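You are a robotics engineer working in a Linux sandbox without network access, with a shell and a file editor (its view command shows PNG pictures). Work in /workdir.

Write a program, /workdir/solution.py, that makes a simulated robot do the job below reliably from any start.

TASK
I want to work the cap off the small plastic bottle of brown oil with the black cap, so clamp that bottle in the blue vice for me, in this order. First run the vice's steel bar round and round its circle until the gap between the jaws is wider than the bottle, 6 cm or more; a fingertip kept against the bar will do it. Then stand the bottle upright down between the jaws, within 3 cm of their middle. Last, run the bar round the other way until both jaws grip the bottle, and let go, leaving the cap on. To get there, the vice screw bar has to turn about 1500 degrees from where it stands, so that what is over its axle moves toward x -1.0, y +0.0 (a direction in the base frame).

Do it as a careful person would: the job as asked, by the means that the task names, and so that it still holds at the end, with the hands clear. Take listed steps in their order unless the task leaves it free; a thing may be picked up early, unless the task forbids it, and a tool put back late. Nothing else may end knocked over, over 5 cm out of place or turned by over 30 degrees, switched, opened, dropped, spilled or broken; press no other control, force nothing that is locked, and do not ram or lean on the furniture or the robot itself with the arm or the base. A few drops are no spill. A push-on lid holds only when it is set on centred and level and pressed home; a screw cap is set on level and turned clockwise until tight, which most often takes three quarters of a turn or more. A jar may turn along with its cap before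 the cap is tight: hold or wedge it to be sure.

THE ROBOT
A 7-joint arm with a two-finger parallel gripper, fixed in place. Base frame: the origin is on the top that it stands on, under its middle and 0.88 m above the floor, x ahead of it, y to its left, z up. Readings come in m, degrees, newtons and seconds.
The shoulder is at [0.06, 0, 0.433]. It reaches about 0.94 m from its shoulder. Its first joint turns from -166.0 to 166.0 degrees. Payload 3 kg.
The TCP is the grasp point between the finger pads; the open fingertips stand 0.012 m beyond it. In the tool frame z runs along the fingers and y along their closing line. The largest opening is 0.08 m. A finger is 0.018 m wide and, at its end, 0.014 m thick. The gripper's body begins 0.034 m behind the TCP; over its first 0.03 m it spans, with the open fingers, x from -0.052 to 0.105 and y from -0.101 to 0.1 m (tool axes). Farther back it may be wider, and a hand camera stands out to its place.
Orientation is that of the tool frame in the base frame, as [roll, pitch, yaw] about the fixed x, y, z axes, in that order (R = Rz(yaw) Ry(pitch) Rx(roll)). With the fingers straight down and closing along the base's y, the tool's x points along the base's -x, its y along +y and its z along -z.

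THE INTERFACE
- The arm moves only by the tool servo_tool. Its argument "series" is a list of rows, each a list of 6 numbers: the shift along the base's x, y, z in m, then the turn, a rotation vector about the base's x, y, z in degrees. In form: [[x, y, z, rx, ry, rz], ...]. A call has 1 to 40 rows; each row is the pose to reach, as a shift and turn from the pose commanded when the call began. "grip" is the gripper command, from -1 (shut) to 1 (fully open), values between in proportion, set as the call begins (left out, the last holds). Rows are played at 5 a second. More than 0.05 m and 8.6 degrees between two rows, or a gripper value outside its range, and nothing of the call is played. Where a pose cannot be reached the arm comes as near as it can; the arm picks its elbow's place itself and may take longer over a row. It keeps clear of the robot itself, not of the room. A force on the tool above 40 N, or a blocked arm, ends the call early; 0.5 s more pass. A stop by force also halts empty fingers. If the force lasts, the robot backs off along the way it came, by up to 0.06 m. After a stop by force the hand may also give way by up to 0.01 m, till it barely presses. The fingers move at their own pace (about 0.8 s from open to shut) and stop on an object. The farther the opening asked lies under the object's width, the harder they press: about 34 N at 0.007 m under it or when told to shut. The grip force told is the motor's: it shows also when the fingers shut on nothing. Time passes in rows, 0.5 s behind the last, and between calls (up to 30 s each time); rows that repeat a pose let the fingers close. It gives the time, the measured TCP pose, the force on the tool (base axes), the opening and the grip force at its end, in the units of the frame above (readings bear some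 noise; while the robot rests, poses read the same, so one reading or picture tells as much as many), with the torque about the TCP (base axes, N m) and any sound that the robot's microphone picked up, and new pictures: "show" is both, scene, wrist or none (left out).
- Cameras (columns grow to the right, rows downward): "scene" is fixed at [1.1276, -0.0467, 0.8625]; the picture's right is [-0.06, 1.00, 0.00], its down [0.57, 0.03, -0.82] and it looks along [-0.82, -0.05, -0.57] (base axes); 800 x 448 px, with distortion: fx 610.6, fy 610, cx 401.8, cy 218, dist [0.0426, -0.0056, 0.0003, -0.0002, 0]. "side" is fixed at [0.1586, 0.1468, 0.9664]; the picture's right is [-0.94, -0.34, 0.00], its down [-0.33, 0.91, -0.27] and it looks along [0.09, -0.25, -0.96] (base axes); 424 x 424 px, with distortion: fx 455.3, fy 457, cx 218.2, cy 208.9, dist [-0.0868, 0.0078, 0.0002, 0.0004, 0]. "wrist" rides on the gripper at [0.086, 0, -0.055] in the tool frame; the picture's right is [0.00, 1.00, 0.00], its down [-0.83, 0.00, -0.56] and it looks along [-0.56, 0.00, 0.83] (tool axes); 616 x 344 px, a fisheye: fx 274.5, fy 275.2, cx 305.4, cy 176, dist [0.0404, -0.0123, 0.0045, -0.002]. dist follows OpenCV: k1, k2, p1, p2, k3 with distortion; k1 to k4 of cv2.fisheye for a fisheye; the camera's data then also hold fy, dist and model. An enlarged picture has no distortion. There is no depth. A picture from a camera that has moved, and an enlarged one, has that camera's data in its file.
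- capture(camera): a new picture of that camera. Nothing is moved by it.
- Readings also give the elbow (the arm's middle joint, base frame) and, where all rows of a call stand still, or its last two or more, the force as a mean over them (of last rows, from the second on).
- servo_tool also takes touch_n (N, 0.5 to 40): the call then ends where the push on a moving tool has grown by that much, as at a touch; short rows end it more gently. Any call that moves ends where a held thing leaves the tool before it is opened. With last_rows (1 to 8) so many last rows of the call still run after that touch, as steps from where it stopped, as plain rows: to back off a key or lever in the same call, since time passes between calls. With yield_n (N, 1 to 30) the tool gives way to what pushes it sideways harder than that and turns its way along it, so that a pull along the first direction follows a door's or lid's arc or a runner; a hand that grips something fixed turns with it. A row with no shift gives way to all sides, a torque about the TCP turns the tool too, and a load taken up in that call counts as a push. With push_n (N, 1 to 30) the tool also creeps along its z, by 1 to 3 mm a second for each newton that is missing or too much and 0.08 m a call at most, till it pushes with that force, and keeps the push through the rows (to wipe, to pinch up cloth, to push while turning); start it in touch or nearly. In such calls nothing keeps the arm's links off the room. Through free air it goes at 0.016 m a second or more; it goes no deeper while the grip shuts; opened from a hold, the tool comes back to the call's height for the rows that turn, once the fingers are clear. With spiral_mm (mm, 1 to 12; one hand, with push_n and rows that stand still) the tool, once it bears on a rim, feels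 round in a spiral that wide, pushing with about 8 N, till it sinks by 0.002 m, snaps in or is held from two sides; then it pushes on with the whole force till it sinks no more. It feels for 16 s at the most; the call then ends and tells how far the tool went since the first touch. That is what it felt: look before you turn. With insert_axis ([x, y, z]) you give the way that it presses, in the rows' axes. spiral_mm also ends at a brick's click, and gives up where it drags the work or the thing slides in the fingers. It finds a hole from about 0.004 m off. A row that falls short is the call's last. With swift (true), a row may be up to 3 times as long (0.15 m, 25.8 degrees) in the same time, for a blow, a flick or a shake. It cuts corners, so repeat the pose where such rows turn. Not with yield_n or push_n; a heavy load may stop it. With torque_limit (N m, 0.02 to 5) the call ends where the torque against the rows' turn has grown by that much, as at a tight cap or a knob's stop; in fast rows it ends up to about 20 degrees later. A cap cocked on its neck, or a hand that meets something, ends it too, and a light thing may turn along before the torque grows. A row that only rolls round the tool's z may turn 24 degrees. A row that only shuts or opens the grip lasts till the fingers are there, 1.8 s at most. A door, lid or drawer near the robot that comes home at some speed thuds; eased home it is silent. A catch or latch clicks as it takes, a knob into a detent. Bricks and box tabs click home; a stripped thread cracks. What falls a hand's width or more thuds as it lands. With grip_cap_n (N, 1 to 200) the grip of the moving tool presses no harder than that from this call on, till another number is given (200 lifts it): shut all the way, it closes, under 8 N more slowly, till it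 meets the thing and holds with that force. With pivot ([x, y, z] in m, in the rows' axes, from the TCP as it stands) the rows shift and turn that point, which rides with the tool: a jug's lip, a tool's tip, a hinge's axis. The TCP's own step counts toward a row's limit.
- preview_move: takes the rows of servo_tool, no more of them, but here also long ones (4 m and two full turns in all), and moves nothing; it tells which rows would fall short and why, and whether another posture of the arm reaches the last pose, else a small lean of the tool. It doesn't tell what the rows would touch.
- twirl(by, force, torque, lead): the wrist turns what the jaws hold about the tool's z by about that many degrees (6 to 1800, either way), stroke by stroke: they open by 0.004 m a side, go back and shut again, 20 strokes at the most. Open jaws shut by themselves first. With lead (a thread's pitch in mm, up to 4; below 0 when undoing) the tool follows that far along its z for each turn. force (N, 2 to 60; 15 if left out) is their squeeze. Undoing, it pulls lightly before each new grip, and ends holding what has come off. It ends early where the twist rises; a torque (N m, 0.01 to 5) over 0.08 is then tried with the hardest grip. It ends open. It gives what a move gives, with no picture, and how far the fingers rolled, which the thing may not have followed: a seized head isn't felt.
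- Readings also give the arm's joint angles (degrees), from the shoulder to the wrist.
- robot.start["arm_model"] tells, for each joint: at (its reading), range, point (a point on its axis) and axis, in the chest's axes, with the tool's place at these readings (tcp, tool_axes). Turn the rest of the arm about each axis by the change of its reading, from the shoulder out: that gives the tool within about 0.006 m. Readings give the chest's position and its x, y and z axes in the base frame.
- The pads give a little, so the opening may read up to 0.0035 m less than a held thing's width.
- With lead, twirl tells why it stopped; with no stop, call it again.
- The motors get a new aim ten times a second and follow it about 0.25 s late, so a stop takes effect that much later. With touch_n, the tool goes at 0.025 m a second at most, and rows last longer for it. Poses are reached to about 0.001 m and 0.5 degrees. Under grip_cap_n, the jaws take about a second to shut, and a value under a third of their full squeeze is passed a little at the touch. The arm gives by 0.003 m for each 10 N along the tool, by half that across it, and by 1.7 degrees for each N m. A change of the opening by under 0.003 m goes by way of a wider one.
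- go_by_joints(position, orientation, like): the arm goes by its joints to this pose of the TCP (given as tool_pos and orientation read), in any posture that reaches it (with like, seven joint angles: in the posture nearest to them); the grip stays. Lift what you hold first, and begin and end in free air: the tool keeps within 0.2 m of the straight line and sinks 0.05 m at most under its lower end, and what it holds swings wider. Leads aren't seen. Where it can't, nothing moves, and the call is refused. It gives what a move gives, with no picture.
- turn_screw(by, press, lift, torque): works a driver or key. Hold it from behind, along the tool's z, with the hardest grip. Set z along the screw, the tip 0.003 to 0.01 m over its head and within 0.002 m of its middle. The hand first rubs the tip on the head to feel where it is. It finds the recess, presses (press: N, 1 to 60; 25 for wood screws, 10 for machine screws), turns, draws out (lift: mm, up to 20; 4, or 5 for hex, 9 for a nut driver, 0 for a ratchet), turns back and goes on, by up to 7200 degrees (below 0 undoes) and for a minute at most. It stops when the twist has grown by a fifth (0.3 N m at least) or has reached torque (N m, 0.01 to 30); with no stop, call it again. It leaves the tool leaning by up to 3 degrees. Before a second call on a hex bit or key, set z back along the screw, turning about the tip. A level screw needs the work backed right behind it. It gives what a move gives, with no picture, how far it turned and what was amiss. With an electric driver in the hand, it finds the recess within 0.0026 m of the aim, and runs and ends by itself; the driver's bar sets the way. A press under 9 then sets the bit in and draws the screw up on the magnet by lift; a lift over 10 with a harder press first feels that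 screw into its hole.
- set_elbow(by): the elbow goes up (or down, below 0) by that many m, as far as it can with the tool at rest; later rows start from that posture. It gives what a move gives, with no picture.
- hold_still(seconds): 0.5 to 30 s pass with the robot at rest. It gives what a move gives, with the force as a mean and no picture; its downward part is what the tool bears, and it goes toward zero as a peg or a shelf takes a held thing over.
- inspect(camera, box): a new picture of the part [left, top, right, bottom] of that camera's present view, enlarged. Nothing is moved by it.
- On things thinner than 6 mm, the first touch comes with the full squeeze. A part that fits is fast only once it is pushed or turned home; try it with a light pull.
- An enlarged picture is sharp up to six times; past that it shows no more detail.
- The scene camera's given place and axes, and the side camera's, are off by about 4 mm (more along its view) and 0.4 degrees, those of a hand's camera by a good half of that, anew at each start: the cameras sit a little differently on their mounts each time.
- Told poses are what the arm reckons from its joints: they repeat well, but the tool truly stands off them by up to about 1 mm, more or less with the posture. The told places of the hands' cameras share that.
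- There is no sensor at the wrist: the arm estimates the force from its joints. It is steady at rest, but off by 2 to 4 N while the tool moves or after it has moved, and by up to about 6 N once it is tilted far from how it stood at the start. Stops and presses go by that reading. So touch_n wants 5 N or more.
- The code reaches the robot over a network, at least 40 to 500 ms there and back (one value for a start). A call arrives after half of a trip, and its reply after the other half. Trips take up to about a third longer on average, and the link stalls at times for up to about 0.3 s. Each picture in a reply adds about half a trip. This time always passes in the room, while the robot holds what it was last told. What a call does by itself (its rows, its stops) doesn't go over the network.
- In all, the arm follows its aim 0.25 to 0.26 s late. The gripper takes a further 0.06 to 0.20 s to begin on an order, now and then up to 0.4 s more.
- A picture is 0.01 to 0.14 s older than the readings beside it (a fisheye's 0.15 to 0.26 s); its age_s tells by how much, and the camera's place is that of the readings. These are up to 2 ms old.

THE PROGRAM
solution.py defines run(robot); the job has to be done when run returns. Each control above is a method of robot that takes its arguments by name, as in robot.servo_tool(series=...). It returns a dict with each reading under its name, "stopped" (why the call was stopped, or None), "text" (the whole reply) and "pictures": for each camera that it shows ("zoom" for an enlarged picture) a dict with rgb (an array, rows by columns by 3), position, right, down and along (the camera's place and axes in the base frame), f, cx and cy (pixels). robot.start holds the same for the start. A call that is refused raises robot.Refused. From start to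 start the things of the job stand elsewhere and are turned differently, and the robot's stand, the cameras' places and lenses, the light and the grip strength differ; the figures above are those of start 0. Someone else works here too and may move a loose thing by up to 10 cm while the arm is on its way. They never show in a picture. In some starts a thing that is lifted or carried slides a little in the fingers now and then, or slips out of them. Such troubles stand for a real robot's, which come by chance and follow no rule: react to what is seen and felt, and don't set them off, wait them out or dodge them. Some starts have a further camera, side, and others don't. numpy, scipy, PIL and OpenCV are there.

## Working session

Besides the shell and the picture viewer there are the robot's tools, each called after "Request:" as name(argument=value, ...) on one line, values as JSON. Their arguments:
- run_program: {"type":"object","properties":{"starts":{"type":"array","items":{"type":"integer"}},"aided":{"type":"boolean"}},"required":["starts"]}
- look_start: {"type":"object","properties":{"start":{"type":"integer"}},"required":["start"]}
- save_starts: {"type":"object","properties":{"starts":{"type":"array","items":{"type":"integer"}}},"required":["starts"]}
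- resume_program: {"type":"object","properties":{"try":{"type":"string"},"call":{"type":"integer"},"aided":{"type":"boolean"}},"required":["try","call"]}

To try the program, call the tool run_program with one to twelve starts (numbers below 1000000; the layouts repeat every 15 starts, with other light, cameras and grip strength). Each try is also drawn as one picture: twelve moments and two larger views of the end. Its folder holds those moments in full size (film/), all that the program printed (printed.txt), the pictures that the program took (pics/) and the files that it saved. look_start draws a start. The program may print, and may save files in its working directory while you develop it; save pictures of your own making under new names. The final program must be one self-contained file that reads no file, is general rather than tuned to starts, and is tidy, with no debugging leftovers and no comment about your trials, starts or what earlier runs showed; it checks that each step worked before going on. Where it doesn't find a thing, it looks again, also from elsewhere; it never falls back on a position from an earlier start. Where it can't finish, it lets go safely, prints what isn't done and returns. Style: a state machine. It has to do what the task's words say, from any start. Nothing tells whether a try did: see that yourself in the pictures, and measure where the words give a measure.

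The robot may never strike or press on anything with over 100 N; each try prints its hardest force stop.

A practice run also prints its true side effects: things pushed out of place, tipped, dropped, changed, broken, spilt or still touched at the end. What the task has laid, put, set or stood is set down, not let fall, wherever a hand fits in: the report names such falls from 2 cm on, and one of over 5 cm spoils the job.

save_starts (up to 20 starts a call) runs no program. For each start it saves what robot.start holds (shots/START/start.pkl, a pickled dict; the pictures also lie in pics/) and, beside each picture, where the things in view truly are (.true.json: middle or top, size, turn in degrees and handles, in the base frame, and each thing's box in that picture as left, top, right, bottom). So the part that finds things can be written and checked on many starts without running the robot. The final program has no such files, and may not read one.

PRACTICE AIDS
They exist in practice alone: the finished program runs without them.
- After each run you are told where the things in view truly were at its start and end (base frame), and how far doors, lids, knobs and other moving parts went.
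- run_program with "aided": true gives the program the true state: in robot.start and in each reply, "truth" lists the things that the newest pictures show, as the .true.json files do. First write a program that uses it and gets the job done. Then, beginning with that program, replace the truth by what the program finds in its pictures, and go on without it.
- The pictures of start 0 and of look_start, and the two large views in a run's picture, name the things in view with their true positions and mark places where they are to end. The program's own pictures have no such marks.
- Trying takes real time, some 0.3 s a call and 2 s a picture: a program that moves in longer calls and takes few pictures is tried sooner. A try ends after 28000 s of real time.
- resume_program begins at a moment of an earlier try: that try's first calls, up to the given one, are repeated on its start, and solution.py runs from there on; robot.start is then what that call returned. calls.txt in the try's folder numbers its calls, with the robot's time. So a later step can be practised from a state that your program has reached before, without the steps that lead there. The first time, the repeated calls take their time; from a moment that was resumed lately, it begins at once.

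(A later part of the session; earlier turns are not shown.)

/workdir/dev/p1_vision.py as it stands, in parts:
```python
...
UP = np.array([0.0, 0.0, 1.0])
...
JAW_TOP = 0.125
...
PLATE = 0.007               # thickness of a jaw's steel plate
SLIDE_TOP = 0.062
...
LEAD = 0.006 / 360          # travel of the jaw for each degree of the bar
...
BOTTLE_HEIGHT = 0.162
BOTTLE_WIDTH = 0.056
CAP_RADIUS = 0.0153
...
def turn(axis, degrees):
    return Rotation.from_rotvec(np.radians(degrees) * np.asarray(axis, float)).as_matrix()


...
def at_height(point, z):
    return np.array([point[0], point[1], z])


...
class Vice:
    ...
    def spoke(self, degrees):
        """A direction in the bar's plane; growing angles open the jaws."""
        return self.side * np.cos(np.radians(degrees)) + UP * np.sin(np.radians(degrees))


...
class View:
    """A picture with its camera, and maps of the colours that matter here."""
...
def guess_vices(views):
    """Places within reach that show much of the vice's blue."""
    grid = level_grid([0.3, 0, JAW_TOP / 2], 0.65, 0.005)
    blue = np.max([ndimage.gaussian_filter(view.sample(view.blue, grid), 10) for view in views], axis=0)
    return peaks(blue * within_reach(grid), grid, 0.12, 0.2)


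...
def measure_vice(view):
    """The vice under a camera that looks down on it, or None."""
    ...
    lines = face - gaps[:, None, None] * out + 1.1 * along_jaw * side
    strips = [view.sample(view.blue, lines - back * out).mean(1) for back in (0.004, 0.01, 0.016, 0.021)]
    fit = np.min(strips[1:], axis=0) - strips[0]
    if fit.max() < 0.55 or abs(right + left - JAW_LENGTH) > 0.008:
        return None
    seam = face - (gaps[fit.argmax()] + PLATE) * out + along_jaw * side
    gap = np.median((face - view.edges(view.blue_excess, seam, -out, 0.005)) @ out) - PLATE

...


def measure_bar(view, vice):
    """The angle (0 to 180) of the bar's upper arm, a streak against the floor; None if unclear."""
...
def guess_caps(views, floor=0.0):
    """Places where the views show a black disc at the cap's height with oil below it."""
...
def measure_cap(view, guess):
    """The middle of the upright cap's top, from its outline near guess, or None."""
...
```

```bash
cd /workdir; python3 - <<'E'
s=open('dev/p1_vision.py').read()
s=s.replace('JAW_LENGTH = 0.14\n','JAW_LENGTH = 0.142\n')
s=s.replace('''    return Vice(at_height(face - gap * out, 0), float(yaw), float(gap))
''','''
    # The jaw's known length takes out the camera's error of scale.
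    scale = JAW_LENGTH / (right + left)
    origin = view.position + scale * (face - gap * out - view.position)
    return Vice(at_height(origin, 0), float(yaw), float(scale * (gap + 2 * PLATE) - 2 * PLATE))
''')
open('dev/p1_vision.py','w').write(s)
E
cat > dev/p2_motion.py <<'E'


# ---------------------------------------------------------------- moving

# The hand leans so that its camera looks straight down; this also keeps the wrist off the base.
LEANING = turn([0, 1, 0], 34) @ np.diag([-1.0, 1.0, -1.0])
CAMERA_OFFSET = LEANING @ [0.086, 0, -0.055]
BENCH_POSTURE = [-15, 0, 0, 130, 0, 80, -10]
BAR_POSTURE = [-60, 30, 0, 115, 25, 80, 20]
TRAVEL_HEIGHT = 0.31
OPEN, SHUT = 1, -1

CRANK_RADIUS = 0.057
FINGER_LAG = 16             # the fingertips' middle trails the bar by this angle
WANTED_GAP = 0.075
LEAST_GAP = 0.070
GRIP_PUSH = 12              # a push on the bar that only gripping jaws resist
GRASP_DEPTH = 0.011         # of the TCP under the cap's top


class Trouble(Exception):
    """The job cannot go on."""


def facing(vice, dip=0):
    """The hand pointing along the axle at the bar with its camera on top, dipped by an angle."""
    return turn(vice.side, -dip) @ np.column_stack([UP, vice.side, -vice.out])


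class Arm:
    """The robot, moved by absolute poses."""

    def __init__(self, robot):
        self.robot = robot
        self.reading = robot.start

    @property
    def position(self):
        return np.array(self.reading["tool_pos"], float)

    @property
    def rotation(self):
        return Rotation.from_euler("xyz", self.reading["orientation"], degrees=True).as_matrix()

    @property
    def force(self):
        return np.array(self.reading.get("mean force", self.reading["force"]), float)

    @property
    def opening(self):
        return self.reading["gripper_width"]

    @property
    def holding(self):
        return self.reading["grasp_force"] > 3 and 0.01 < self.opening < 0.07

    def look(self, camera="wrist"):
        return View(self.robot.capture(camera=camera)["pictures"][camera])

    def look_all(self):
        return [self.look(camera) for camera in self.robot.start["pictures"]]

    def play(self, rows, **options):
        self.reading = self.robot.servo_tool(series=np.asarray(rows, float).tolist(), **options)

    def grip(self, command):
        self.play(np.zeros((1, 6)), grip=command)

    def follow(self, points, rotation, **options):
        """Pass through the points, turning evenly to rotation. Tells whether the last was reached."""
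        twist = Rotation.from_matrix(rotation @ self.rotation.T).as_rotvec(degrees=True)
        rows = np.hstack([np.asarray(points) - self.position, np.linspace(0, twist, len(points) + 1)[1:]])
        self.play(np.vstack([rows, rows[-1]]), **options)
        return not self.reading["stopped"] and np.linalg.norm(self.position - points[-1]) < 0.005

    def move(self, target, rotation=None, step=0.035, **options):
        """Go straight to a pose. Tells whether it was reached."""
        rotation = self.rotation if rotation is None else rotation
        angle = np.degrees(Rotation.from_matrix(rotation @ self.rotation.T).magnitude())
        count = int(np.clip(np.ceil(max(np.linalg.norm(target - self.position) / step, angle / 7)), 1, 39))
        return self.follow(np.linspace(self.position, target, count + 1)[1:], rotation, **options)

    def travel(self, target, rotation=None, **options):
        """A move through free air, which has to arrive."""
        if not (self.move(target, rotation, **options) or self.move(target, rotation, touch_n=10)):
            raise Trouble("the arm could not get where it had to")

    def swing(self, target, rotation, posture):
        """A move high over the bench that also brings the joints to a good posture."""
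        angles = Rotation.from_matrix(rotation).as_euler("xyz", degrees=True)
        try:
            self.reading = self.robot.go_by_joints(position=target.tolist(), orientation=angles.tolist(), like=posture)
        except self.robot.Refused:
            pass
        self.travel(target, rotation)

    def rise(self):
        if self.position[2] < TRAVEL_HEIGHT - 0.02:
            self.travel(at_height(self.position, TRAVEL_HEIGHT))

    def look_down_on(self, place, height=TRAVEL_HEIGHT):
        """Bring the hand's camera straight over a place and take a picture."""
        self.rise()
        self.swing(at_height(place - CAMERA_OFFSET, height), LEANING, BENCH_POSTURE)
        return self.look()


class Crank:
    """The shut fingertips at the vice's bar. Follows the bar's angle and the jaws' gap as it winds."""

    def __init__(self, arm, vice, bar):
        self.arm, self.vice = arm, replace(vice)
        self.finger = 90.0 if abs(bar - 90) > 50 else bar + np.copysign(50, 90 - bar)
        self.bar = bar if bar < self.finger else bar - 180      # the arm that closing pushes on
        self.idle_force = np.zeros(3)

    def pushed(self, finger):
        """How far the bar turns if the fingertips go to this angle."""
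        return np.clip(self.bar, finger + FINGER_LAG - 180, finger - FINGER_LAG) - self.bar

    def point(self, finger):
        return self.vice.hub + self.vice.out * LEAD * self.pushed(finger) + CRANK_RADIUS * self.vice.spoke(finger)

    def angle_for(self, gap):
        """The fingertips' angle at which the jaws will have this gap."""
        by = (gap - self.vice.gap) / LEAD
        return self.bar + by + (180 - FINGER_LAG if by > 0 else FINGER_LAG)

    def reckon(self, near):
        """Update the angles and the gap from where the tool is, within half a turn of near."""
        offset = self.arm.position - self.vice.hub
        angle = np.degrees(np.arctan2(offset @ UP, offset @ self.vice.side))
        self.finger = near + (angle - near + 180) % 360 - 180
        by = self.pushed(self.finger)
        self.bar += by
        self.vice.gap += LEAD * by

    def lobby(self):
        return at_height(self.vice.hub + 0.1 * self.vice.out, TRAVEL_HEIGHT), facing(self.vice, dip=40)

    def enter(self):
        """Put the fingertips into the bar's circle, beside the bar. Tells whether they got in."""
        arm, hand = self.arm, facing(self.vice)
        arm.swing(*self.lobby(), BAR_POSTURE)
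        arm.travel(at_height(self.point(self.finger) + 0.08 * self.vice.out, 0.16), hand, grip=SHUT)
        arm.travel(self.point(self.finger) + 0.035 * self.vice.out, hand)
        inside = arm.move(self.point(self.finger), hand, step=0.005, touch_n=10)
        self.idle_force = arm.force
        return inside

    def wind(self, goal, step=15, **options):
        """Run the fingertips round to an angle. Tells whether they got there without a stop."""
        while abs(goal - self.finger) > 3:
            by = np.clip(goal - self.finger, -min(330, 36 * step), min(330, 36 * step))
            angles = self.finger + np.linspace(0, by, int(np.ceil(abs(by) / step)) + 1)[1:]
            arrived = self.arm.follow([self.point(angle) for angle in angles], facing(self.vice), **options)
            self.reckon(self.finger + by / 2)
            if not arrived:
                return False
            if np.isclose(angles[-1], goal):
                break
        return True

    def resistance(self):
        """The force with which the bar resists closing."""
        return (self.arm.force - self.idle_force) @ self.vice.spoke(self.finger + 90)

    def tighten(self):
        """Push on in small steps, feeling at rest. Tells whether the jaws grip."""
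        slack_steps = 0
        for _ in range(30):
            if self.resistance() >= GRIP_PUSH:
                return True
            slack_steps += self.resistance() < GRIP_PUSH / 2
            if slack_steps > 6:
                break
            shift = self.point(self.finger - 2) - self.point(self.finger)
            self.arm.play([[*shift, 0, 0, 0]] * 3)
            self.reckon(self.finger)
        return False

    def leave(self):
        """Take the fingertips off the bar, out of its circle and up."""
        arm, hand = self.arm, facing(self.vice)
        free = np.linspace(self.bar + 40, self.bar + 140, 21)
        self.wind(free[np.sin(np.radians(free)).argmax()])
        arm.travel(arm.position + 0.035 * self.vice.out, hand, step=0.02)
        arm.travel(at_height(arm.position + 0.045 * self.vice.out, 0.16), hand)
        arm.travel(*self.lobby(), grip=OPEN)


# ---------------------------------------------------------------- the job

class Job:
    """Each state is a method that does one step, checks it, and returns the next state (None: done)."""

    MOST_VISITS = 8

    def __init__(self, robot):
        self.robot, self.arm = robot, Arm(robot)
        self.vice = None        # as last measured
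        self.bar = None         # the bar's angle, as last measured
        self.cap = None         # the middle of the cap's top, as last measured
        self.visits = Counter()
        self.steps_done = 0

    def run(self):
        state = self.find_vice
        try:
            while state:
                self.visits[state.__name__] += 1
                if self.visits[state.__name__] > self.MOST_VISITS:
                    raise Trouble(f"the step {state.__name__} keeps failing")
                state = state()
        except (Trouble, self.robot.Refused) as trouble:
            self.give_up(trouble)

    # ---- states

    def find_vice(self):
        views = [View(picture) for picture in self.robot.start["pictures"].values()]
        for lookout in (None, [0.45, -0.25, 0], [0.45, 0.25, 0]):
            if lookout:
                views = [self.arm.look_down_on(lookout, 0.42), self.arm.look("scene")]
            for guess in guess_vices(views):
                self.vice = measure_vice(self.arm.look_down_on(guess, 0.37))
                if self.vice:
                    return self.check_gap
        raise Trouble("the vice was not found")

    def check_gap(self):
        self.survey_vice()
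        if self.vice.gap < LEAST_GAP:
            self.steps_done = 0
            return self.open_vice
        print(f"The jaws stand {100 * self.vice.gap:.1f} cm apart.")
        self.steps_done = 1
        return self.find_bottle

    def open_vice(self):
        crank = Crank(self.arm, self.vice, self.bar)
        if crank.enter():
            crank.wind(crank.angle_for(WANTED_GAP))
        crank.leave()
        return self.check_gap

    def find_bottle(self):
        arm = self.arm
        for lookout in (self.vice.origin, [0.45, 0.15, 0], [0.4, 0.35, 0], [0.55, -0.05, 0]):
            views = [arm.look_down_on(lookout, 0.36), arm.look("scene")]
            for guess in guess_caps(views):
                self.cap = self.hover_over(guess)
                if self.cap is not None:
                    return self.grasp_bottle
        raise Trouble("no upright bottle was found")

    def grasp_bottle(self):
        arm, hover = self.arm, self.arm.position
        if arm.move(self.cap - GRASP_DEPTH * UP, LEANING, step=0.01, touch_n=8):
            cap = measure_cap(arm.look(), self.cap)
            if cap is not None and np.linalg.norm((cap - self.cap)[:2]) < 0.006:
                arm.grip(SHUT)
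                if abs(arm.opening - 2 * CAP_RADIUS) < 0.005:
                    return self.carry_bottle
                arm.grip(OPEN)
        arm.travel(hover, LEANING)
        return self.find_bottle

    def carry_bottle(self):
        arm = self.arm
        height = JAW_TOP + 0.025 + BOTTLE_HEIGHT - GRASP_DEPTH
        for place in (arm.position, self.vice.middle):
            arrived = arm.move(at_height(place, height), LEANING, step=0.02)
            if not arm.holding:
                return self.recover
            if not arrived:
                raise Trouble("the way to the vice is blocked")
            measure_cap(arm.look(), arm.position + GRASP_DEPTH * UP)
        return self.stand_bottle

    def stand_bottle(self):
        arm = self.arm
        cap = measure_cap(arm.look(), arm.position + GRASP_DEPTH * UP)
        place = self.vice.middle if cap is None else self.vice.middle + arm.position - cap
        standing = SLIDE_TOP + BOTTLE_HEIGHT - GRASP_DEPTH
        arm.move(at_height(place, arm.position[2]), LEANING)
        arm.move(at_height(place, standing - 0.006), LEANING, step=0.004, touch_n=6)
        if not arm.holding:
            return self.recover
        if arm.position[2] > standing + 0.02:
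            arm.travel(at_height(arm.position, standing + 0.09))
            return self.stand_bottle
        arm.grip(OPEN)
        arm.travel(arm.position - 0.07 * LEANING[:, 2], LEANING, step=0.02)
        return self.check_standing

    def recover(self):
        self.arm.grip(OPEN)
        self.arm.look_all()
        return self.check_standing

    def check_standing(self):
        if self.bottle_in_vice(self.survey_vice()):
            self.steps_done = 2
            return self.close_vice
        return self.check_gap

    def close_vice(self):
        crank = Crank(self.arm, self.vice, self.bar)
        gripped = False
        if crank.enter():
            if crank.vice.gap > BOTTLE_WIDTH + 0.003:
                crank.wind(crank.angle_for(BOTTLE_WIDTH + 0.003))
            last = crank.angle_for(min(BOTTLE_WIDTH, crank.vice.gap) - 0.005)
            while not gripped and crank.finger > last + 3 and not crank.wind(last, step=4, touch_n=8):
                gripped = crank.tighten()
        crank.leave()
        return self.check_clamp if gripped else self.check_standing

    def check_clamp(self):
        if self.bottle_in_vice(self.survey_vice()) and abs(self.vice.gap - BOTTLE_WIDTH) < 0.003:
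            print(f"Done: the bottle stands clamped, cap on, with the jaws {100 * self.vice.gap:.1f} cm apart.")
            return None
        return self.check_standing

    def give_up(self, trouble):
        steps = ["opening the vice", "standing the bottle between the jaws", "clamping the bottle"]
        print(f"Stopped, as {trouble}. Not done: {', '.join(steps[self.steps_done:])}.")

    # ---- what several states need

    def survey_vice(self):
        """Measure the vice and its bar anew from above, and return the picture used."""
        for back, height in ((0, TRAVEL_HEIGHT), (0.02, TRAVEL_HEIGHT + 0.03), (-0.015, TRAVEL_HEIGHT + 0.06)):
            view = self.arm.look_down_on(self.vice.middle - back * self.vice.out, height)
            vice = measure_vice(view)
            bar = measure_bar(view, vice) if vice else None
            if bar is not None:
                self.vice, self.bar = vice, bar
                return view
        raise Trouble("the vice's jaws and bar could not be made out")

    def bottle_in_vice(self, view):
        expected = at_height(self.vice.middle, SLIDE_TOP + BOTTLE_HEIGHT)
        cap = measure_cap(view, expected)
        return cap is not None and np.linalg.norm(cap - expected) < 0.022

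    def hover_over(self, guess):
        """Centre the camera close over a cap; returns the middle of its top, or None if there is none."""
        arm = self.arm
        arm.rise()
        arm.travel(at_height(guess - CAMERA_OFFSET, TRAVEL_HEIGHT), LEANING)
        for _ in range(3):
            arm.travel(at_height(guess - CAMERA_OFFSET, guess[2] + 0.05), LEANING)
            cap = measure_cap(arm.look(), guess)
            if cap is None or not -0.012 < cap[2] - BOTTLE_HEIGHT < 0.035:
                return None
            if cap[2] < BOTTLE_HEIGHT + 0.009:
                cap[2] = BOTTLE_HEIGHT
            if np.linalg.norm((cap - guess)[:2]) < 0.006:
                return cap
            guess = cap
        return None


def run(robot):
    Job(robot).run()
E
cat > dev/p9_debug.py <<'E'


# ================= development logging =================
import functools as _ft
np.set_printoptions(precision=4, suppress=True, linewidth=200)
class _Spy:
    def __init__(s, r): s._r = r; s.start = r.start; s.Refused = r.Refused; s.n = 0
    def __getattr__(s, name):
        f = getattr(s._r, name)
        def g(**k):
            try: l = f(**k)
            except s.Refused as e:
                _LOG.append(f'  REFUSED {name} {e}'); raise
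            s.n += 1
            std = ('clock','tool_pos','orientation','force','moment','gripper_w','grasp_f','joint','elbow','chest','mean force')
            if name in ('capture', 'inspect'):
                T = {t['name']: t for t in l.get('truth', [])}
                _LOG.append(f"  {s.n} {name} {k.get('camera')} " + str([(n[-6:], T[n]['centre'], T[n].get('now', T[n].get('tilt'))) for n in ('vice screw bar','linseed oil bottle','lid') if n in T] or ''))
            elif 'tool_pos' in l:
                o = {a: b for a, b in k.items() if a in ('grip','touch_n')}
                _LOG.append(f"  {s.n} {name[:5]} {o or ''} t{l['clock']} {l['tool_pos']} F{l['force']} M{l['moment']} w{l['gripper_width']} g{l['grasp_force']} q{[round(x) for x in l['joint angles']]} " + str([t[:110] for t in l['text'].split('\n') if not t.startswith(std)] or ''))
            else: _LOG.append(f"  {s.n} {name} {l['text'][:200]}")
            return l
        return g
_LOG = []
def _wrap(name):
    f = globals()[name]
    def g(*a, **k):
        r = f(*a, **k); _LOG.append(f"    {name} -> {r} {getattr(g, 'info', '')}"); return r
    globals()[name] = g
for _n in [n for n in list(globals()) if n.startswith(('measure_', 'guess_'))]: _wrap(_n)
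def _state(name):
    f = getattr(Job, name)
    @_ft.wraps(f)
    def g(self, *a, **k):
        _LOG.append(f'== {name}'); _SEQ.append(name); return f(self, *a, **k)
    setattr(Job, name, g)
_SEQ = []
for _n in [n for n in vars(Job) if callable(getattr(Job, n)) and n.split('_')[0] in ('find','check','open','grasp','carry','stand','recover','close','give','lift','right','lower','put','regrip')]: _state(_n)
_run = run
def run(robot):
    try: _run(_Spy(robot))
    finally:
        open('log.txt', 'w').write('\n'.join(_LOG) + '\n'); print(' '.join(_SEQ))
E
cat dev/p1_vision.py dev/p2_motion.py dev/p9_debug.py > solution.py; python3 -c "import solution"
```

```text
(no output)
```

Request:
run_program(starts=[1,2,3,4,5,6], aided=true)

```text
start 1: the program ran to its end; ended at 190 s after 92 calls; force stops 0; side effects: none; picture: runs/006_start1/film.png
truly, at the start (base frame, m): vice screw bar middle [0.35, -0.23, 0.046], turned to 2700.0 degrees (shut 0.0, open 200.0); linseed oil bottle middle [0.336, 0.038, 0.079], turned -4.0 degrees; vice jaw middle [0.35, -0.155, 0.07], slid to 0.045 (shut 0.0, open 0.08); lid middle [0.336, 0.038, 0.154], turned -4.0 degrees
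truly, at the end (base frame, m): vice screw bar middle [0.35, -0.237, 0.046], turned to 3081.9 degrees (shut 0.0, open 200.0); linseed oil bottle middle [0.349, -0.138, 0.141], turned -15.0 degrees; vice jaw middle [0.35, -0.162, 0.07], slid to 0.0514 (shut 0.0, open 0.08); lid middle [0.349, -0.138, 0.216], turned -15.0 degrees; pasteboard care card middle [0.35, 0.155, 0.0], turned 4.0 degrees
truly, parts that move: vice screw bar turns from 0 (shut) to 200 (open) degrees: 2700 at the start, 2700 to 4274.6 on the way, 3081.9 at the end; vice jaw slides from 0 (shut) to 80 (open) mm: 45 at the start, 45 to 71.2 on the way, 51.4 at the end; wax drawer slides from 0 (shut) to 330 (open) mm: 0 at the start, 0 to 0 on the way, 0 at the end; bench scale tare button slides from 0 (shut) to 2 (open) mm: -0 at the start, -0 to -0 on the way, -0 at the end; dial turns from 0 (shut) to 355 (open) degrees: 0 at the start, 0 to 0 on the way, 0 at the end; ink pad lid turns from 0 (shut) to 180 (open) degrees: 180 at the start, 180 to 180 on the way, 180 at the end
The jaws stand 7.6 cm apart.
Done: the bottle stands clamped, cap on, with the jaws 5.5 cm apart.
find_vice check_gap open_vice check_gap find_bottle grasp_bottle carry_bottle stand_bottle check_standing close_vice check_clamp

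start 2: the program ran to its end; ended at 190 s after 86 calls; force stops 0; side effects: none; picture: runs/006_start2/film.png
truly, at the start (base frame, m): vice screw bar middle [0.45, -0.23, 0.046], turned to 2700.0 degrees (shut 0.0, open 200.0); linseed oil bottle middle [0.407, 0.093, 0.079], turned -7.0 degrees; vice jaw middle [0.45, -0.155, 0.07], slid to 0.045 (shut 0.0, open 0.08); lid middle [0.407, 0.093, 0.154], turned -7.0 degrees
truly, at the end (base frame, m): vice screw bar middle [0.45, -0.237, 0.046], turned to 3081.6 degrees (shut 0.0, open 200.0); linseed oil bottle middle [0.45, -0.138, 0.141], turned -15.0 degrees; vice jaw middle [0.45, -0.162, 0.07], slid to 0.0514 (shut 0.0, open 0.08); lid middle [0.45, -0.138, 0.216], turned -15.0 degrees; pasteboard care card middle [0.45, 0.155, 0.0], turned 4.0 degrees
truly, parts that move: vice screw bar turns from 0 (shut) to 200 (open) degrees: 2700 at the start, 2700 to 4263.5 on the way, 3081.6 at the end; vice jaw slides from 0 (shut) to 80 (open) mm: 45 at the start, 45 to 71.1 on the way, 51.4 at the end; wax drawer slides from 0 (shut) to 330 (open) mm: 0 at the start, 0 to 0 on the way, 0 at the end; bench scale tare button slides from 0 (shut) to 2 (open) mm: -0 at the start, -0 to -0 on the way, -0 at the end; dial turns from 0 (shut) to 355 (open) degrees: 0 at the start, 0 to 0 on the way, 0 at the end; ink pad lid turns from 0 (shut) to 180 (open) degrees: 180 at the start, 180 to 180 on the way, 180 at the end
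The jaws stand 7.6 cm apart.
Done: the bottle stands clamped, cap on, with the jaws 5.6 cm apart.
find_vice check_gap open_vice check_gap find_bottle grasp_bottle carry_bottle stand_bottle check_standing close_vice check_clamp

start 3: the program ran to its end; ended at 204 s after 100 calls; force stops 0; side effects: none; picture: runs/006_start3/film.png
truly, at the start (base frame, m): vice screw bar middle [0.4, -0.23, 0.046], turned to 2700.0 degrees (shut 0.0, open 200.0); linseed oil bottle middle [0.38, 0.038, 0.079], turned 178.0 degrees; vice jaw middle [0.4, -0.155, 0.07], slid to 0.045 (shut 0.0, open 0.08); lid middle [0.38, 0.038, 0.154], turned 178.0 degrees
truly, at the end (base frame, m): vice screw bar middle [0.4, -0.237, 0.046], turned to 3081.9 degrees (shut 0.0, open 200.0); linseed oil bottle middle [0.399, -0.138, 0.141], turned 165.0 degrees; vice jaw middle [0.4, -0.162, 0.07], slid to 0.0514 (shut 0.0, open 0.08); lid middle [0.399, -0.138, 0.216], turned 165.0 degrees; pasteboard care card middle [0.4, 0.155, 0.0], turned 4.0 degrees
truly, parts that move: vice screw bar turns from 0 (shut) to 200 (open) degrees: 2700 at the start, 2700 to 4287.4 on the way, 3081.9 at the end; vice jaw slides from 0 (shut) to 80 (open) mm: 45 at the start, 45 to 71.5 on the way, 51.4 at the end; wax drawer slides from 0 (shut) to 330 (open) mm: 0 at the start, 0 to 0 on the way, 0 at the end; bench scale tare button slides from 0 (shut) to 2 (open) mm: -0 at the start, -0 to -0 on the way, -0 at the end; dial turns from 0 (shut) to 355 (open) degrees: 0 at the start, 0 to 0 on the way, 0 at the end; ink pad lid turns from 0 (shut) to 180 (open) degrees: 180 at the start, 180 to 180 on the way, 180 at the end
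The jaws stand 7.5 cm apart.
Done: the bottle stands clamped, cap on, with the jaws 5.5 cm apart.
find_vice check_gap open_vice check_gap find_bottle grasp_bottle carry_bottle stand_bottle check_standing close_vice check_clamp

start 4: the program ran to its end; ended at 162 s after 78 calls; force stops 0; side effects: none; picture: runs/006_start4/film.png
truly, at the start (base frame, m): vice screw bar middle [0.4, -0.23, 0.046], turned to 2700.0 degrees (shut 0.0, open 200.0); linseed oil bottle middle [0.358, 0.067, 0.079], turned 81.0 degrees; vice jaw middle [0.4, -0.155, 0.07], slid to 0.045 (shut 0.0, open 0.08)
truly, at the end (base frame, m): vice screw bar middle [0.4, -0.237, 0.046], turned to 3081.3 degrees (shut 0.0, open 200.0); linseed oil bottle middle [0.399, -0.138, 0.141], turned 75.0 degrees; vice jaw middle [0.4, -0.162, 0.07], slid to 0.0514 (shut 0.0, open 0.08); lid middle [0.399, -0.138, 0.216], turned 75.0 degrees; pasteboard care card middle [0.4, 0.155, 0.0], turned 4.0 degrees
truly, parts that move: vice screw bar turns from 0 (shut) to 200 (open) degrees: 2700 at the start, 2700 to 4308.5 on the way, 3081.3 at the end; vice jaw slides from 0 (shut) to 80 (open) mm: 45 at the start, 45 to 71.8 on the way, 51.4 at the end; wax drawer slides from 0 (shut) to 330 (open) mm: 0 at the start, 0 to 0 on the way, 0 at the end; bench scale tare button slides from 0 (shut) to 2 (open) mm: -0 at the start, -0 to -0 on the way, -0 at the end; dial turns from 0 (shut) to 355 (open) degrees: 0 at the start, 0 to 0 on the way, 0 at the end; ink pad lid turns from 0 (shut) to 180 (open) degrees: 180 at the start, 180 to 180 on the way, 180 at the end
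The jaws stand 7.6 cm apart.
Done: the bottle stands clamped, cap on, with the jaws 5.5 cm apart.
find_vice check_gap open_vice check_gap find_bottle grasp_bottle carry_bottle stand_bottle check_standing close_vice check_clamp

start 5: the program ran to its end; ended at 161 s after 75 calls; force stops 0; side effects: none; picture: runs/006_start5/film.png
truly, at the start (base frame, m): vice screw bar middle [0.4, -0.23, 0.046], turned to 2700.0 degrees (shut 0.0, open 200.0); linseed oil bottle middle [0.379, 0.054, 0.079], turned 10.0 degrees; vice jaw middle [0.4, -0.155, 0.07], slid to 0.045 (shut 0.0, open 0.08)
truly, at the end (base frame, m): vice screw bar middle [0.4, -0.237, 0.046], turned to 3080.9 degrees (shut 0.0, open 200.0); linseed oil bottle middle [0.4, -0.138, 0.141], turned 15.0 degrees; vice jaw middle [0.4, -0.162, 0.07], slid to 0.0513 (shut 0.0, open 0.08); lid middle [0.4, -0.138, 0.216], turned 15.0 degrees; pasteboard care card middle [0.4, 0.155, 0.0], turned 4.0 degrees
truly, parts that move: vice screw bar turns from 0 (shut) to 200 (open) degrees: 2700 at the start, 2700 to 4270.5 on the way, 3080.9 at the end; vice jaw slides from 0 (shut) to 80 (open) mm: 45 at the start, 45 to 71.2 on the way, 51.3 at the end; wax drawer slides from 0 (shut) to 330 (open) mm: 0 at the start, 0 to 0 on the way, 0 at the end; bench scale tare button slides from 0 (shut) to 2 (open) mm: -0 at the start, -0 to -0 on the way, -0 at the end; dial turns from 0 (shut) to 355 (open) degrees: 0 at the start, 0 to 0 on the way, 0 at the end; ink pad lid turns from 0 (shut) to 180 (open) degrees: 180 at the start, 180 to 180 on the way, 180 at the end
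The jaws stand 7.5 cm apart.
Done: the bottle stands clamped, cap on, with the jaws 5.5 cm apart.
find_vice check_gap open_vice check_gap find_bottle grasp_bottle carry_bottle stand_bottle check_standing close_vice check_clamp

start 6: the program ran to its end; ended at 156 s after 75 calls; force stops 0; side effects: none; picture: runs/006_start6/film.png
truly, at the start (base frame, m): vice screw bar middle [0.45, -0.23, 0.046], turned to 2700.0 degrees (shut 0.0, open 200.0); linseed oil bottle middle [0.422, 0.045, 0.079], turned -168.0 degrees; vice jaw middle [0.45, -0.155, 0.07], slid to 0.045 (shut 0.0, open 0.08); lid middle [0.422, 0.045, 0.154], turned -168.0 degrees; pasteboard care card middle [0.45, 0.155, 0.0], turned 4.0 degrees; bench scale tare button middle [0.305, 0.184, 0.019], slid to -0.0 (shut 0.0, open 0.002); rubber stamp middle [0.4, 0.28, 0.039], turned 0.0 degrees
truly, at the end (base frame, m): vice screw bar middle [0.45, -0.237, 0.046], turned to 3082.1 degrees (shut 0.0, open 200.0); linseed oil bottle middle [0.449, -0.138, 0.141], turned -165.0 degrees; vice jaw middle [0.45, -0.162, 0.07], slid to 0.0514 (shut 0.0, open 0.08); lid middle [0.449, -0.138, 0.216], turned -165.0 degrees; pasteboard care card middle [0.45, 0.155, 0.0], turned 4.0 degrees
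truly, parts that move: vice screw bar turns from 0 (shut) to 200 (open) degrees: 2700 at the start, 2700 to 4289.6 on the way, 3082.1 at the end; vice jaw slides from 0 (shut) to 80 (open) mm: 45 at the start, 45 to 71.5 on the way, 51.4 at the end; bench scale tare button slides from 0 (shut) to 2 (open) mm: -0 at the start, -0 to -0 on the way, -0 at the end; wax drawer slides from 0 (shut) to 330 (open) mm: 0 at the start, 0 to 0 on the way, 0 at the end; dial turns from 0 (shut) to 355 (open) degrees: 0 at the start, 0 to 0 on the way, 0 at the end; ink pad lid turns from 0 (shut) to 180 (open) degrees: 180 at the start, 180 to 180 on the way, 180 at the end
The jaws stand 7.5 cm apart.
Done: the bottle stands clamped, cap on, with the jaws 5.5 cm apart.
find_vice check_gap open_vice check_gap find_bottle grasp_bottle carry_bottle stand_bottle check_standing close_vice check_clamp
```

```bash
cd /workdir; cat dev/p1_vision.py dev/p2_motion.py > dev/v1.py; cut -c1-190 runs/006_start3/log.txt | sed -e 's/ M\[[^]]*\]//' -e 's/: the force on the tool.*//' | sed -n '/== find_bottle/,$p'; for s in 1 2 4 5 6; do echo $s; sed -n '/== grasp_bottle/,/== check_standing/p' runs/006_start$s/log.txt | grep -e measure_cap | cut -c1-70; done
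```

```text
== find_bottle
  25 go_by  t61.3 [0.4424, -0.1123, 0.3603] F[0.1, -0.3, 0.9] w0.0795 g0.1 q[-8, 0, -5, 128, -7, 86, -10] 
  26 servo  t62.6 [0.4433, -0.1112, 0.3598] F[-1.8, -0.1, 1.8] w0.0795 g0.1 q[-8, 0, -5, 128, -7, 86, -10] 
  27 capture wrist [('ew bar', [0.4, -0.257, 0.046], 4287.4), ('bottle', [0.38, 0.038, 0.079], 0), ('lid', [0.38, 0.038, 0.154], 0)]
  28 capture scene [('ew bar', [0.4, -0.257, 0.046], 4287.4), ('bottle', [0.38, 0.038, 0.079], 0), ('lid', [0.38, 0.038, 0.154], 0)]
    guess_caps -> [array([0.3825, 0.0375, 0.162 ]), array([ 0.195, -0.025,  0.162]), array([0.19  , 0.0525, 0.162 ])] 
  29 servo  t66.3 [0.422, 0.0374, 0.3099] F[-1.2, -0.4, 1.7] w0.0795 g0.0 q[1, 0, 4, 136, 3, 78, 3] 
  30 servo  t68.0 [0.4232, 0.0372, 0.2117] F[-1.1, -0.5, 1.1] w0.0795 g0.1 q[-4, 12, 9, 139, 1, 63, 4] 
  31 capture wrist [('ew bar', [0.4, -0.257, 0.046], 4287.4), ('bottle', [0.38, 0.038, 0.079], 0), ('lid', [0.38, 0.038, 0.154], 0)]
    measure_cap -> [0.3825 0.0368 0.1626] (np.float64(1.0), 1.0)
== grasp_bottle
  32 servo {'touch_n': 8} t72.7 [0.3824, 0.0374, 0.1513] F[0.1, -0.2, 1.7] w0.0795 g0.1 q[-4, 17, 8, 145, 0, 52, 4] 
  33 capture wrist [('ew bar', [0.4, -0.257, 0.046], 4287.4), ('bottle', [0.38, 0.038, 0.079], 0), ('lid', [0.38, 0.038, 0.154], 0)]
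    measure_cap -> [0.383  0.0369 0.1618] (np.float64(1.0), 1.0)
  34 servo {'grip': -1} t75.0 [0.3824, 0.0373, 0.1513] F[-0.2, 0.1, 2.0] w0.0296 g31.8 q[-4, 17, 8, 145, 0, 52, 4] 
== carry_bottle
  35 servo  t77.6 [0.3828, 0.0374, 0.301] F[0.2, -0.2, -1.7] w0.0296 g32.3 q[-4, -6, 9, 144, 4, 76, 3] 
  36 capture wrist [('ew bar', [0.4, -0.257, 0.046], 4287.4), ('bottle', [0.38, 0.038, 0.229], 0), ('lid', [0.38, 0.038, 0.304], 0)]
    measure_cap -> [0.3832 0.0364 0.3122] (np.float64(0.97), 1.0)
  37 servo  t81.3 [0.4017, -0.1506, 0.3016] F[-0.7, 0.8, -1.2] w0.0296 g32.1 q[-15, 1, -3, 137, -11, 75, -13] 
  38 capture wrist [('ew bar', [0.4, -0.257, 0.046], 4287.4), ('bottle', [0.399, -0.15, 0.229], 0), ('lid', [0.399, -0.15, 0.304], 0)]
    measure_cap -> [ 0.4023 -0.1516  0.3118] (np.float64(0.98), 1.0)
== stand_bottle
  39 capture wrist [('ew bar', [0.4, -0.257, 0.046], 4287.4), ('bottle', [0.399, -0.15, 0.229], 0), ('lid', [0.399, -0.15, 0.304], 0)]
    measure_cap -> [ 0.4023 -0.1515  0.3117] (np.float64(0.93), 1.0)
  40 servo  t83.9 [0.4016, -0.1476, 0.3011] F[0.5, -1.1, -0.7] w0.0296 g31.9 q[-15, 1, -3, 137, -11, 75, -13] 
  41 servo {'touch_n': 6} t89.6 [0.4015, -0.1492, 0.2129] F[-1.8, -0.7, 1.3] w0.0296 g31.6 q[-15, 12, -4, 138, -11, 63, -12] ['stopped in row 24
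  42 servo {'grip': 1} t91.4 [0.4014, -0.1492, 0.2128] F[-1.4, -1.1, 0.4] w0.08 g0.1 q[-15, 12, -4, 138, -11, 63, -12] 
  43 servo  t93.3 [0.4405, -0.1492, 0.2712] F[-0.8, -1.4, 0.2] w0.08 g0.0 q[-14, 10, -3, 130, -9, 73, -12] 
== check_standing
  44 servo  t94.8 [0.44, -0.149, 0.3098] F[-2.0, 0.4, 0.9] w0.08 g0.1 q[-14, 6, -3, 129, -9, 78, -13] 
  45 go_by  t96.1 [0.4426, -0.1496, 0.3102] F[-2.6, -0.6, 1.2] w0.08 g0.1 q[-14, 6, -3, 128, -9, 79, -13] 
  46 servo  t97.4 [0.4425, -0.1494, 0.3101] F[-1.7, -0.5, 1.6] w0.08 g0.1 q[-14, 6, -3, 129, -10, 78, -12] 
  47 capture wrist [('ew bar', [0.4, -0.257, 0.046], 4287.4), ('bottle', [0.399, -0.148, 0.141], 0), ('lid', [0.399, -0.148, 0.216], 0)]
    measure_vice -> Vice(origin=array([ 0.4013, -0.1115,  0.    ]), yaw=-89.76590443448103, gap=0.07533223992502347) (np.float64(0.1423), 0.84)
    measure_bar -> 150.0 (np.float32(0.71), np.float32(0.02))
    measure_cap -> [ 0.4011 -0.1496  0.2238] (np.float64(1.0), 1.0)
== close_vice
  48 go_by  t100.7 [0.4022, -0.3603, 0.3101] F[0.3, 0.4, 1.1] w0.08 g0.1 q[-58, 25, 1, 104, 24, 95, 25] 
  49 servo  t102.0 [0.4024, -0.36, 0.3102] F[-0.2, 0.4, 2.3] w0.08 g0.2 q[-57, 25, 1, 104, 24, 95, 25] 
  50 servo {'grip': -1} t104.2 [0.4021, -0.3391, 0.1596] F[-0.6, -2.4, 2.1] w0.0 g25.2 q[-64, 66, 5, 76, 33, 122, 24] 
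  51 servo  t105.9 [0.4022, -0.2949, 0.1031] F[-1.0, -0.8, 1.7] w0.0 g24.6 q[-62, 68, 5, 81, 33, 114, 20] 
  52 servo {'touch_n': 10} t108.5 [0.4018, -0.2603, 0.1027] F[0.0, -0.8, 1.9] w0.0 g24.8 q[-60, 65, 5, 89, 34, 110, 18] 
  53 servo  t114.0 [0.3734, -0.2556, 0.0958] F[-0.6, -2.4, 1.4] w0.0 g25.4 q[-61, 63, 4, 93, 32, 108, 15] 
  54 servo  t119.5 [0.3528, -0.2513, 0.074] F[-1.7, -1.5, 2.5] w0.0 g25.3 q[-60, 65, 2, 94, 32, 107, 12] 
  55 servo  t125.0 [0.3445, -0.2457, 0.046] F[0.1, -0.9, 1.7] w0.0 g24.7 q[-59, 69, 0, 92, 32, 106, 10] 
  56 servo  t127.4 [0.4065, -0.243, 0.1039] F[-1.8, -1.0, 3.8] w0.0 g24.9 q[-58, 63, 4, 92, 36, 108, 17] 
  57 servo {'touch_n': 8} t134.4 [0.453, -0.2406, 0.0188] F[-0.5, -1.0, 2.2] w0.0 g24.6 q[-55, 81, 6, 72, 38, 109, 21] ['stopped in row 30
  58 servo  t135.9 [0.4518, -0.2413, 0.0176] F[-0.6, -1.7, 4.3] w0.0 g25.2 q[-55, 81, 6, 72, 37, 109, 21] 
  59 servo  t137.4 [0.4515, -0.2413, 0.0171] F[0.2, -0.7, 7.8] w0.0 g25.1 q[-55, 81, 6, 71, 37, 109, 21] 
  60 servo  t138.9 [0.4508, -0.2416, 0.0162] F[1.3, 1.3, 9.9] w0.0 g25.1 q[-55, 81, 6, 71, 37, 109, 21] 
  61 servo  t140.4 [0.4502, -0.2416, 0.0149] F[1.9, 0.2, 10.7] w0.0 g25.0 q[-55, 82, 6, 71, 37, 109, 21] 
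  62 servo  t141.9 [0.4492, -0.2415, 0.014] F[1.4, -1.6, 11.7] w0.0 g24.7 q[-55, 82, 6, 71, 37, 109, 21] 
  63 servo  t143.4 [0.4483, -0.2415, 0.0121] F[4.1, -0.5, 10.4] w0.0 g24.9 q[-56, 82, 6, 71, 37, 109, 21] 
  64 servo  t144.9 [0.4471, -0.2417, 0.0109] F[3.2, -0.5, 13.3] w0.0 g25.2 q[-56, 82, 6, 71, 37, 109, 21] 
  65 servo  t146.4 [0.4459, -0.2416, 0.0093] F[3.0, -0.4, 13.3] w0.0 g25.4 q[-56, 82, 6, 71, 37, 109, 20] 
  66 servo  t147.9 [0.4449, -0.2415, 0.0076] F[1.1, 0.3, 13.2] w0.0 g25.0 q[-56, 82, 5, 71, 37, 109, 20] 
  67 servo  t149.4 [0.4435, -0.2415, 0.0061] F[2.1, -1.3, 12.0] w0.0 g25.0 q[-56, 83, 5, 71, 37, 109, 20] 
  68 servo  t150.9 [0.4419, -0.2415, 0.004] F[2.0, -1.3, 10.9] w0.0 g25.3 q[-56, 83, 5, 70, 37, 109, 20] 
  69 servo  t152.4 [0.4405, -0.2415, 0.0025] F[2.3, -0.9, 9.6] w0.0 g25.5 q[-56, 83, 5, 70, 37, 109, 20] 
  70 servo  t153.9 [0.4385, -0.2415, 0.0007] F[3.0, -0.5, 7.7] w0.0 g25.4 q[-56, 83, 5, 70, 37, 109, 20] 
  71 servo  t155.5 [0.4363, -0.2416, -0.0012] F[3.2, -1.4, 5.8] w0.0 g24.3 q[-56, 83, 5, 70, 36, 109, 20] 
  72 servo  t156.9 [0.435, -0.2415, -0.0022] F[1.5, -0.6, 6.4] w0.0 g25.3 q[-56, 83, 5, 71, 36, 109, 19] 
  73 servo  t158.4 [0.4333, -0.2418, -0.0038] F[1.9, -1.8, 4.2] w0.0 g25.2 q[-56, 84, 5, 70, 36, 109, 19] 
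  74 servo  t159.9 [0.4311, -0.2417, -0.0052] F[2.1, -1.7, 3.5] w0.0 g24.6 q[-56, 84, 5, 71, 36, 109, 19] 
  75 servo {'touch_n': 8} t162.0 [0.4152, -0.241, -0.0095] F[-0.4, -1.8, 1.2] w0.0 g24.5 q[-57, 83, 4, 73, 35, 108, 17] ['stopped in row 6
  76 servo  t163.5 [0.4145, -0.2406, -0.0104] F[1.3, -2.6, 1.6] w0.0 g24.8 q[-57, 83, 4, 73, 35, 108, 17] 
  77 servo  t164.9 [0.4134, -0.2408, -0.0104] F[3.2, -1.7, 4.4] w0.0 g24.5 q[-57, 83, 4, 73, 35, 108, 17] 
  78 servo  t166.5 [0.4112, -0.2409, -0.0104] F[4.9, -2.1, 5.1] w0.0 g25.1 q[-57, 83, 4, 74, 35, 108, 17] 
  79 servo  t168.0 [0.409, -0.2407, -0.0106] F[4.5, -2.2, 5.2] w0.0 g24.7 q[-57, 83, 4, 74, 35, 108, 16] 
  80 servo  t169.5 [0.4069, -0.2405, -0.0107] F[3.8, -2.2, 4.8] w0.0 g25.4 q[-57, 82, 4, 74, 35, 108, 16] 
  81 servo  t171.0 [0.405, -0.2403, -0.0111] F[3.6, -2.2, 5.2] w0.0 g24.9 q[-57, 82, 4, 75, 35, 107, 16] 
  82 servo {'touch_n': 8} t173.5 [0.3825, -0.2407, -0.0081] F[0.5, -2.1, 3.1] w0.0 g24.7 q[-58, 80, 2, 79, 34, 106, 14] ['stopped in row 8
  83 servo  t174.9 [0.3803, -0.2403, -0.0088] F[1.7, -1.2, 3.0] w0.0 g25.0 q[-58, 80, 2, 79, 34, 106, 13] 
  84 servo  t176.4 [0.3794, -0.2405, -0.0078] F[2.4, 1.0, 2.2] w0.0 g24.8 q[-58, 80, 2, 80, 34, 106, 13] 
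  85 servo  t177.9 [0.3775, -0.2404, -0.0067] F[2.4, -1.3, 3.5] w0.0 g24.7 q[-58, 80, 2, 80, 34, 106, 13] 
  86 servo  t179.4 [0.3758, -0.2405, -0.0059] F[2.6, -1.6, 2.6] w0.0 g25.0 q[-58, 79, 2, 80, 34, 106, 13] 
  87 servo  t180.9 [0.374, -0.2408, -0.0053] F[2.5, -0.4, 1.1] w0.0 g25.1 q[-58, 79, 2, 81, 34, 106, 13] 
  88 servo  t182.3 [0.3724, -0.2409, -0.0043] F[2.5, -0.7, 1.3] w0.0 g25.4 q[-58, 79, 2, 81, 33, 106, 12] 
  89 servo {'touch_n': 8} t184.5 [0.3595, -0.2398, 0.0079] F[-0.3, -1.3, 4.1] w0.0 g24.5 q[-58, 76, 1, 85, 33, 106, 11] ['stopped in row 6
  90 servo  t186.0 [0.3585, -0.24, 0.0083] F[3.2, -3.3, 0.6] w0.0 g24.9 q[-59, 76, 1, 86, 33, 106, 11] 
  91 servo  t187.4 [0.3581, -0.2399, 0.0091] F[6.4, -1.9, -2.2] w0.0 g24.7 q[-59, 76, 1, 86, 33, 105, 11] 
  92 servo  t188.9 [0.3575, -0.2398, 0.0104] F[9.4, -3.1, -2.6] w0.0 g24.9 q[-59, 75, 1, 86, 33, 105, 11] 
  93 servo  t190.4 [0.3569, -0.24, 0.0118] F[9.0, -1.5, -6.3] w0.0 g25.1 q[-59, 75, 1, 86, 33, 105, 10] 
  94 servo  t193.4 [0.453, -0.24, 0.0287] F[-1.5, -1.4, 2.9] w0.0 g24.7 q[-55, 79, 6, 74, 38, 109, 21] 
  95 servo  t194.8 [0.4531, -0.2747, 0.0297] F[-0.6, -0.6, 2.1] w0.0 g25.3 q[-57, 83, 5, 64, 37, 114, 24] 
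  96 servo  t196.8 [0.4535, -0.3193, 0.1597] F[0.7, -0.9, 1.4] w0.0 g24.9 q[-60, 68, 5, 72, 38, 121, 28] 
  97 servo {'grip': 1} t199.1 [0.4018, -0.3402, 0.3096] F[-0.2, -0.4, 0.7] w0.0795 g0.1 q[-52, 23, -4, 108, 26, 94, 24] 
== check_clamp
  98 go_by  t201.4 [0.4424, -0.1494, 0.3094] F[-1.3, -0.2, 1.1] w0.0795 g0.1 q[-10, 6, -7, 129, -9, 78, -13] 
  99 servo  t202.8 [0.4421, -0.1487, 0.3104] F[-1.8, -1.6, 1.0] w0.0795 g0.0 q[-10, 6, -7, 128, -9, 79, -13] 
  100 capture wrist [('ew bar', [0.4, -0.237, 0.046], 3081.9), ('bottle', [0.399, -0.138, 0.141], 0), ('lid', [0.399, -0.138, 0.216], 0)]
    measure_vice -> Vice(origin=array([ 0.4021, -0.1119,  0.    ]), yaw=-90.02431006140782, gap=0.054962841015992456) (np.float64(0.1417), 0.77)
    measure_bar -> 20.0 (np.float32(0.63), np.float32(0.03))
    measure_cap -> [ 0.401  -0.1394  0.2237] (np.float64(1.0), 1.0)
1
    measure_cap -> [0.3365 0.0366 0.1635] (np.float64(0.95), 1.0)
    measure_cap -> [0.336  0.034  0.3145] (np.float64(0.9), 1.0)
    measure_cap -> [ 0.3503 -0.1532  0.3153] (np.float64(0.92), 1.0)
    measure_cap -> [ 0.3505 -0.1536  0.3146] (np.float64(0.88), 1.0)
2
    measure_cap -> [0.4072 0.0944 0.1602] (np.float64(1.0), 1.0)
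    measure_cap -> [0.4072 0.0975 0.3098] (np.float64(0.9), 1.0)
    measure_cap -> [ 0.4494 -0.1439  0.3102] (np.float64(0.93), 1.0)
    measure_cap -> [ 0.4494 -0.1439  0.3102] (np.float64(0.9), 1.0)
4
    measure_cap -> [0.3581 0.0658 0.1567] (np.float64(1.0), 1.0)
    measure_cap -> [0.3579 0.0654 0.306 ] (np.float64(1.0), 1.0)
    measure_cap -> [ 0.3997 -0.1502  0.3068] (np.float64(0.98), 1.0)
    measure_cap -> [ 0.3997 -0.1504  0.3069] (np.float64(1.0), 1.0)
5
    measure_cap -> [0.3814 0.0532 0.1575] (np.float64(1.0), 1.0)
    measure_cap -> [0.3809 0.0531 0.308 ] (np.float64(0.97), 1.0)
    measure_cap -> [ 0.402  -0.1487  0.3069] (np.float64(0.97), 1.0)
    measure_cap -> [ 0.402  -0.1487  0.307 ] (np.float64(0.9), 1.0)
6
    measure_cap -> [0.4196 0.0457 0.1553] (np.float64(1.0), 1.0)
    measure_cap -> [0.4197 0.0462 0.305 ] (np.float64(0.93), 1.0)
    measure_cap -> [ 0.4473 -0.1468  0.3047] (np.float64(0.88), 1.0)
    measure_cap -> [ 0.4471 -0.1467  0.3048] (np.float64(0.9), 1.0)
```

```bash
cd /workdir; cat dev/p1_vision.py dev/p2_motion.py - > solution.py <<'E'
def run(robot):
    arm=Arm(robot)
    def truth():
        T={t['name']:t for t in robot.capture(camera='wrist')['truth']}
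        return T['vice screw bar']['now'],T['linseed oil bottle']['yaw'],T['linseed oil bottle']['size']
    now=truth()[0]
    c=Crank(arm,Vice(np.array([.4013,-.1115,0]),-90,now*LEAD+.004),now%180)
    c.finger=-38; c.bar=-38-16; c.idle_force=np.array([0,-.8,1.9]); c.reckon(c.finger)
    for i in range(6):
        arm.reading=robot.hold_still(seconds=2); print('hold',round(c.resistance(),1),truth())
    for i in range(90):
        shift=c.point(c.finger-2)-c.point(c.finger)
        arm.play([[*shift,0,0,0]]*3); c.reckon(c.finger)
        print(round(c.finger,1),round(c.resistance(),1),arm.reading['stopped'] or '',truth() if i%5==0 or c.resistance()>14 else '',[l for l in arm.reading['text'].split('\n') if 'sound' in l or 'hear' in l] or '')
        if c.resistance()>30 or arm.reading['stopped']: break
    for i in range(3):
        arm.reading=robot.hold_still(seconds=2); print('hold',round(c.resistance(),1),truth())
    c.leave(); robot.hold_still(seconds=20); print(truth())
E
```

```text
(no output)
```

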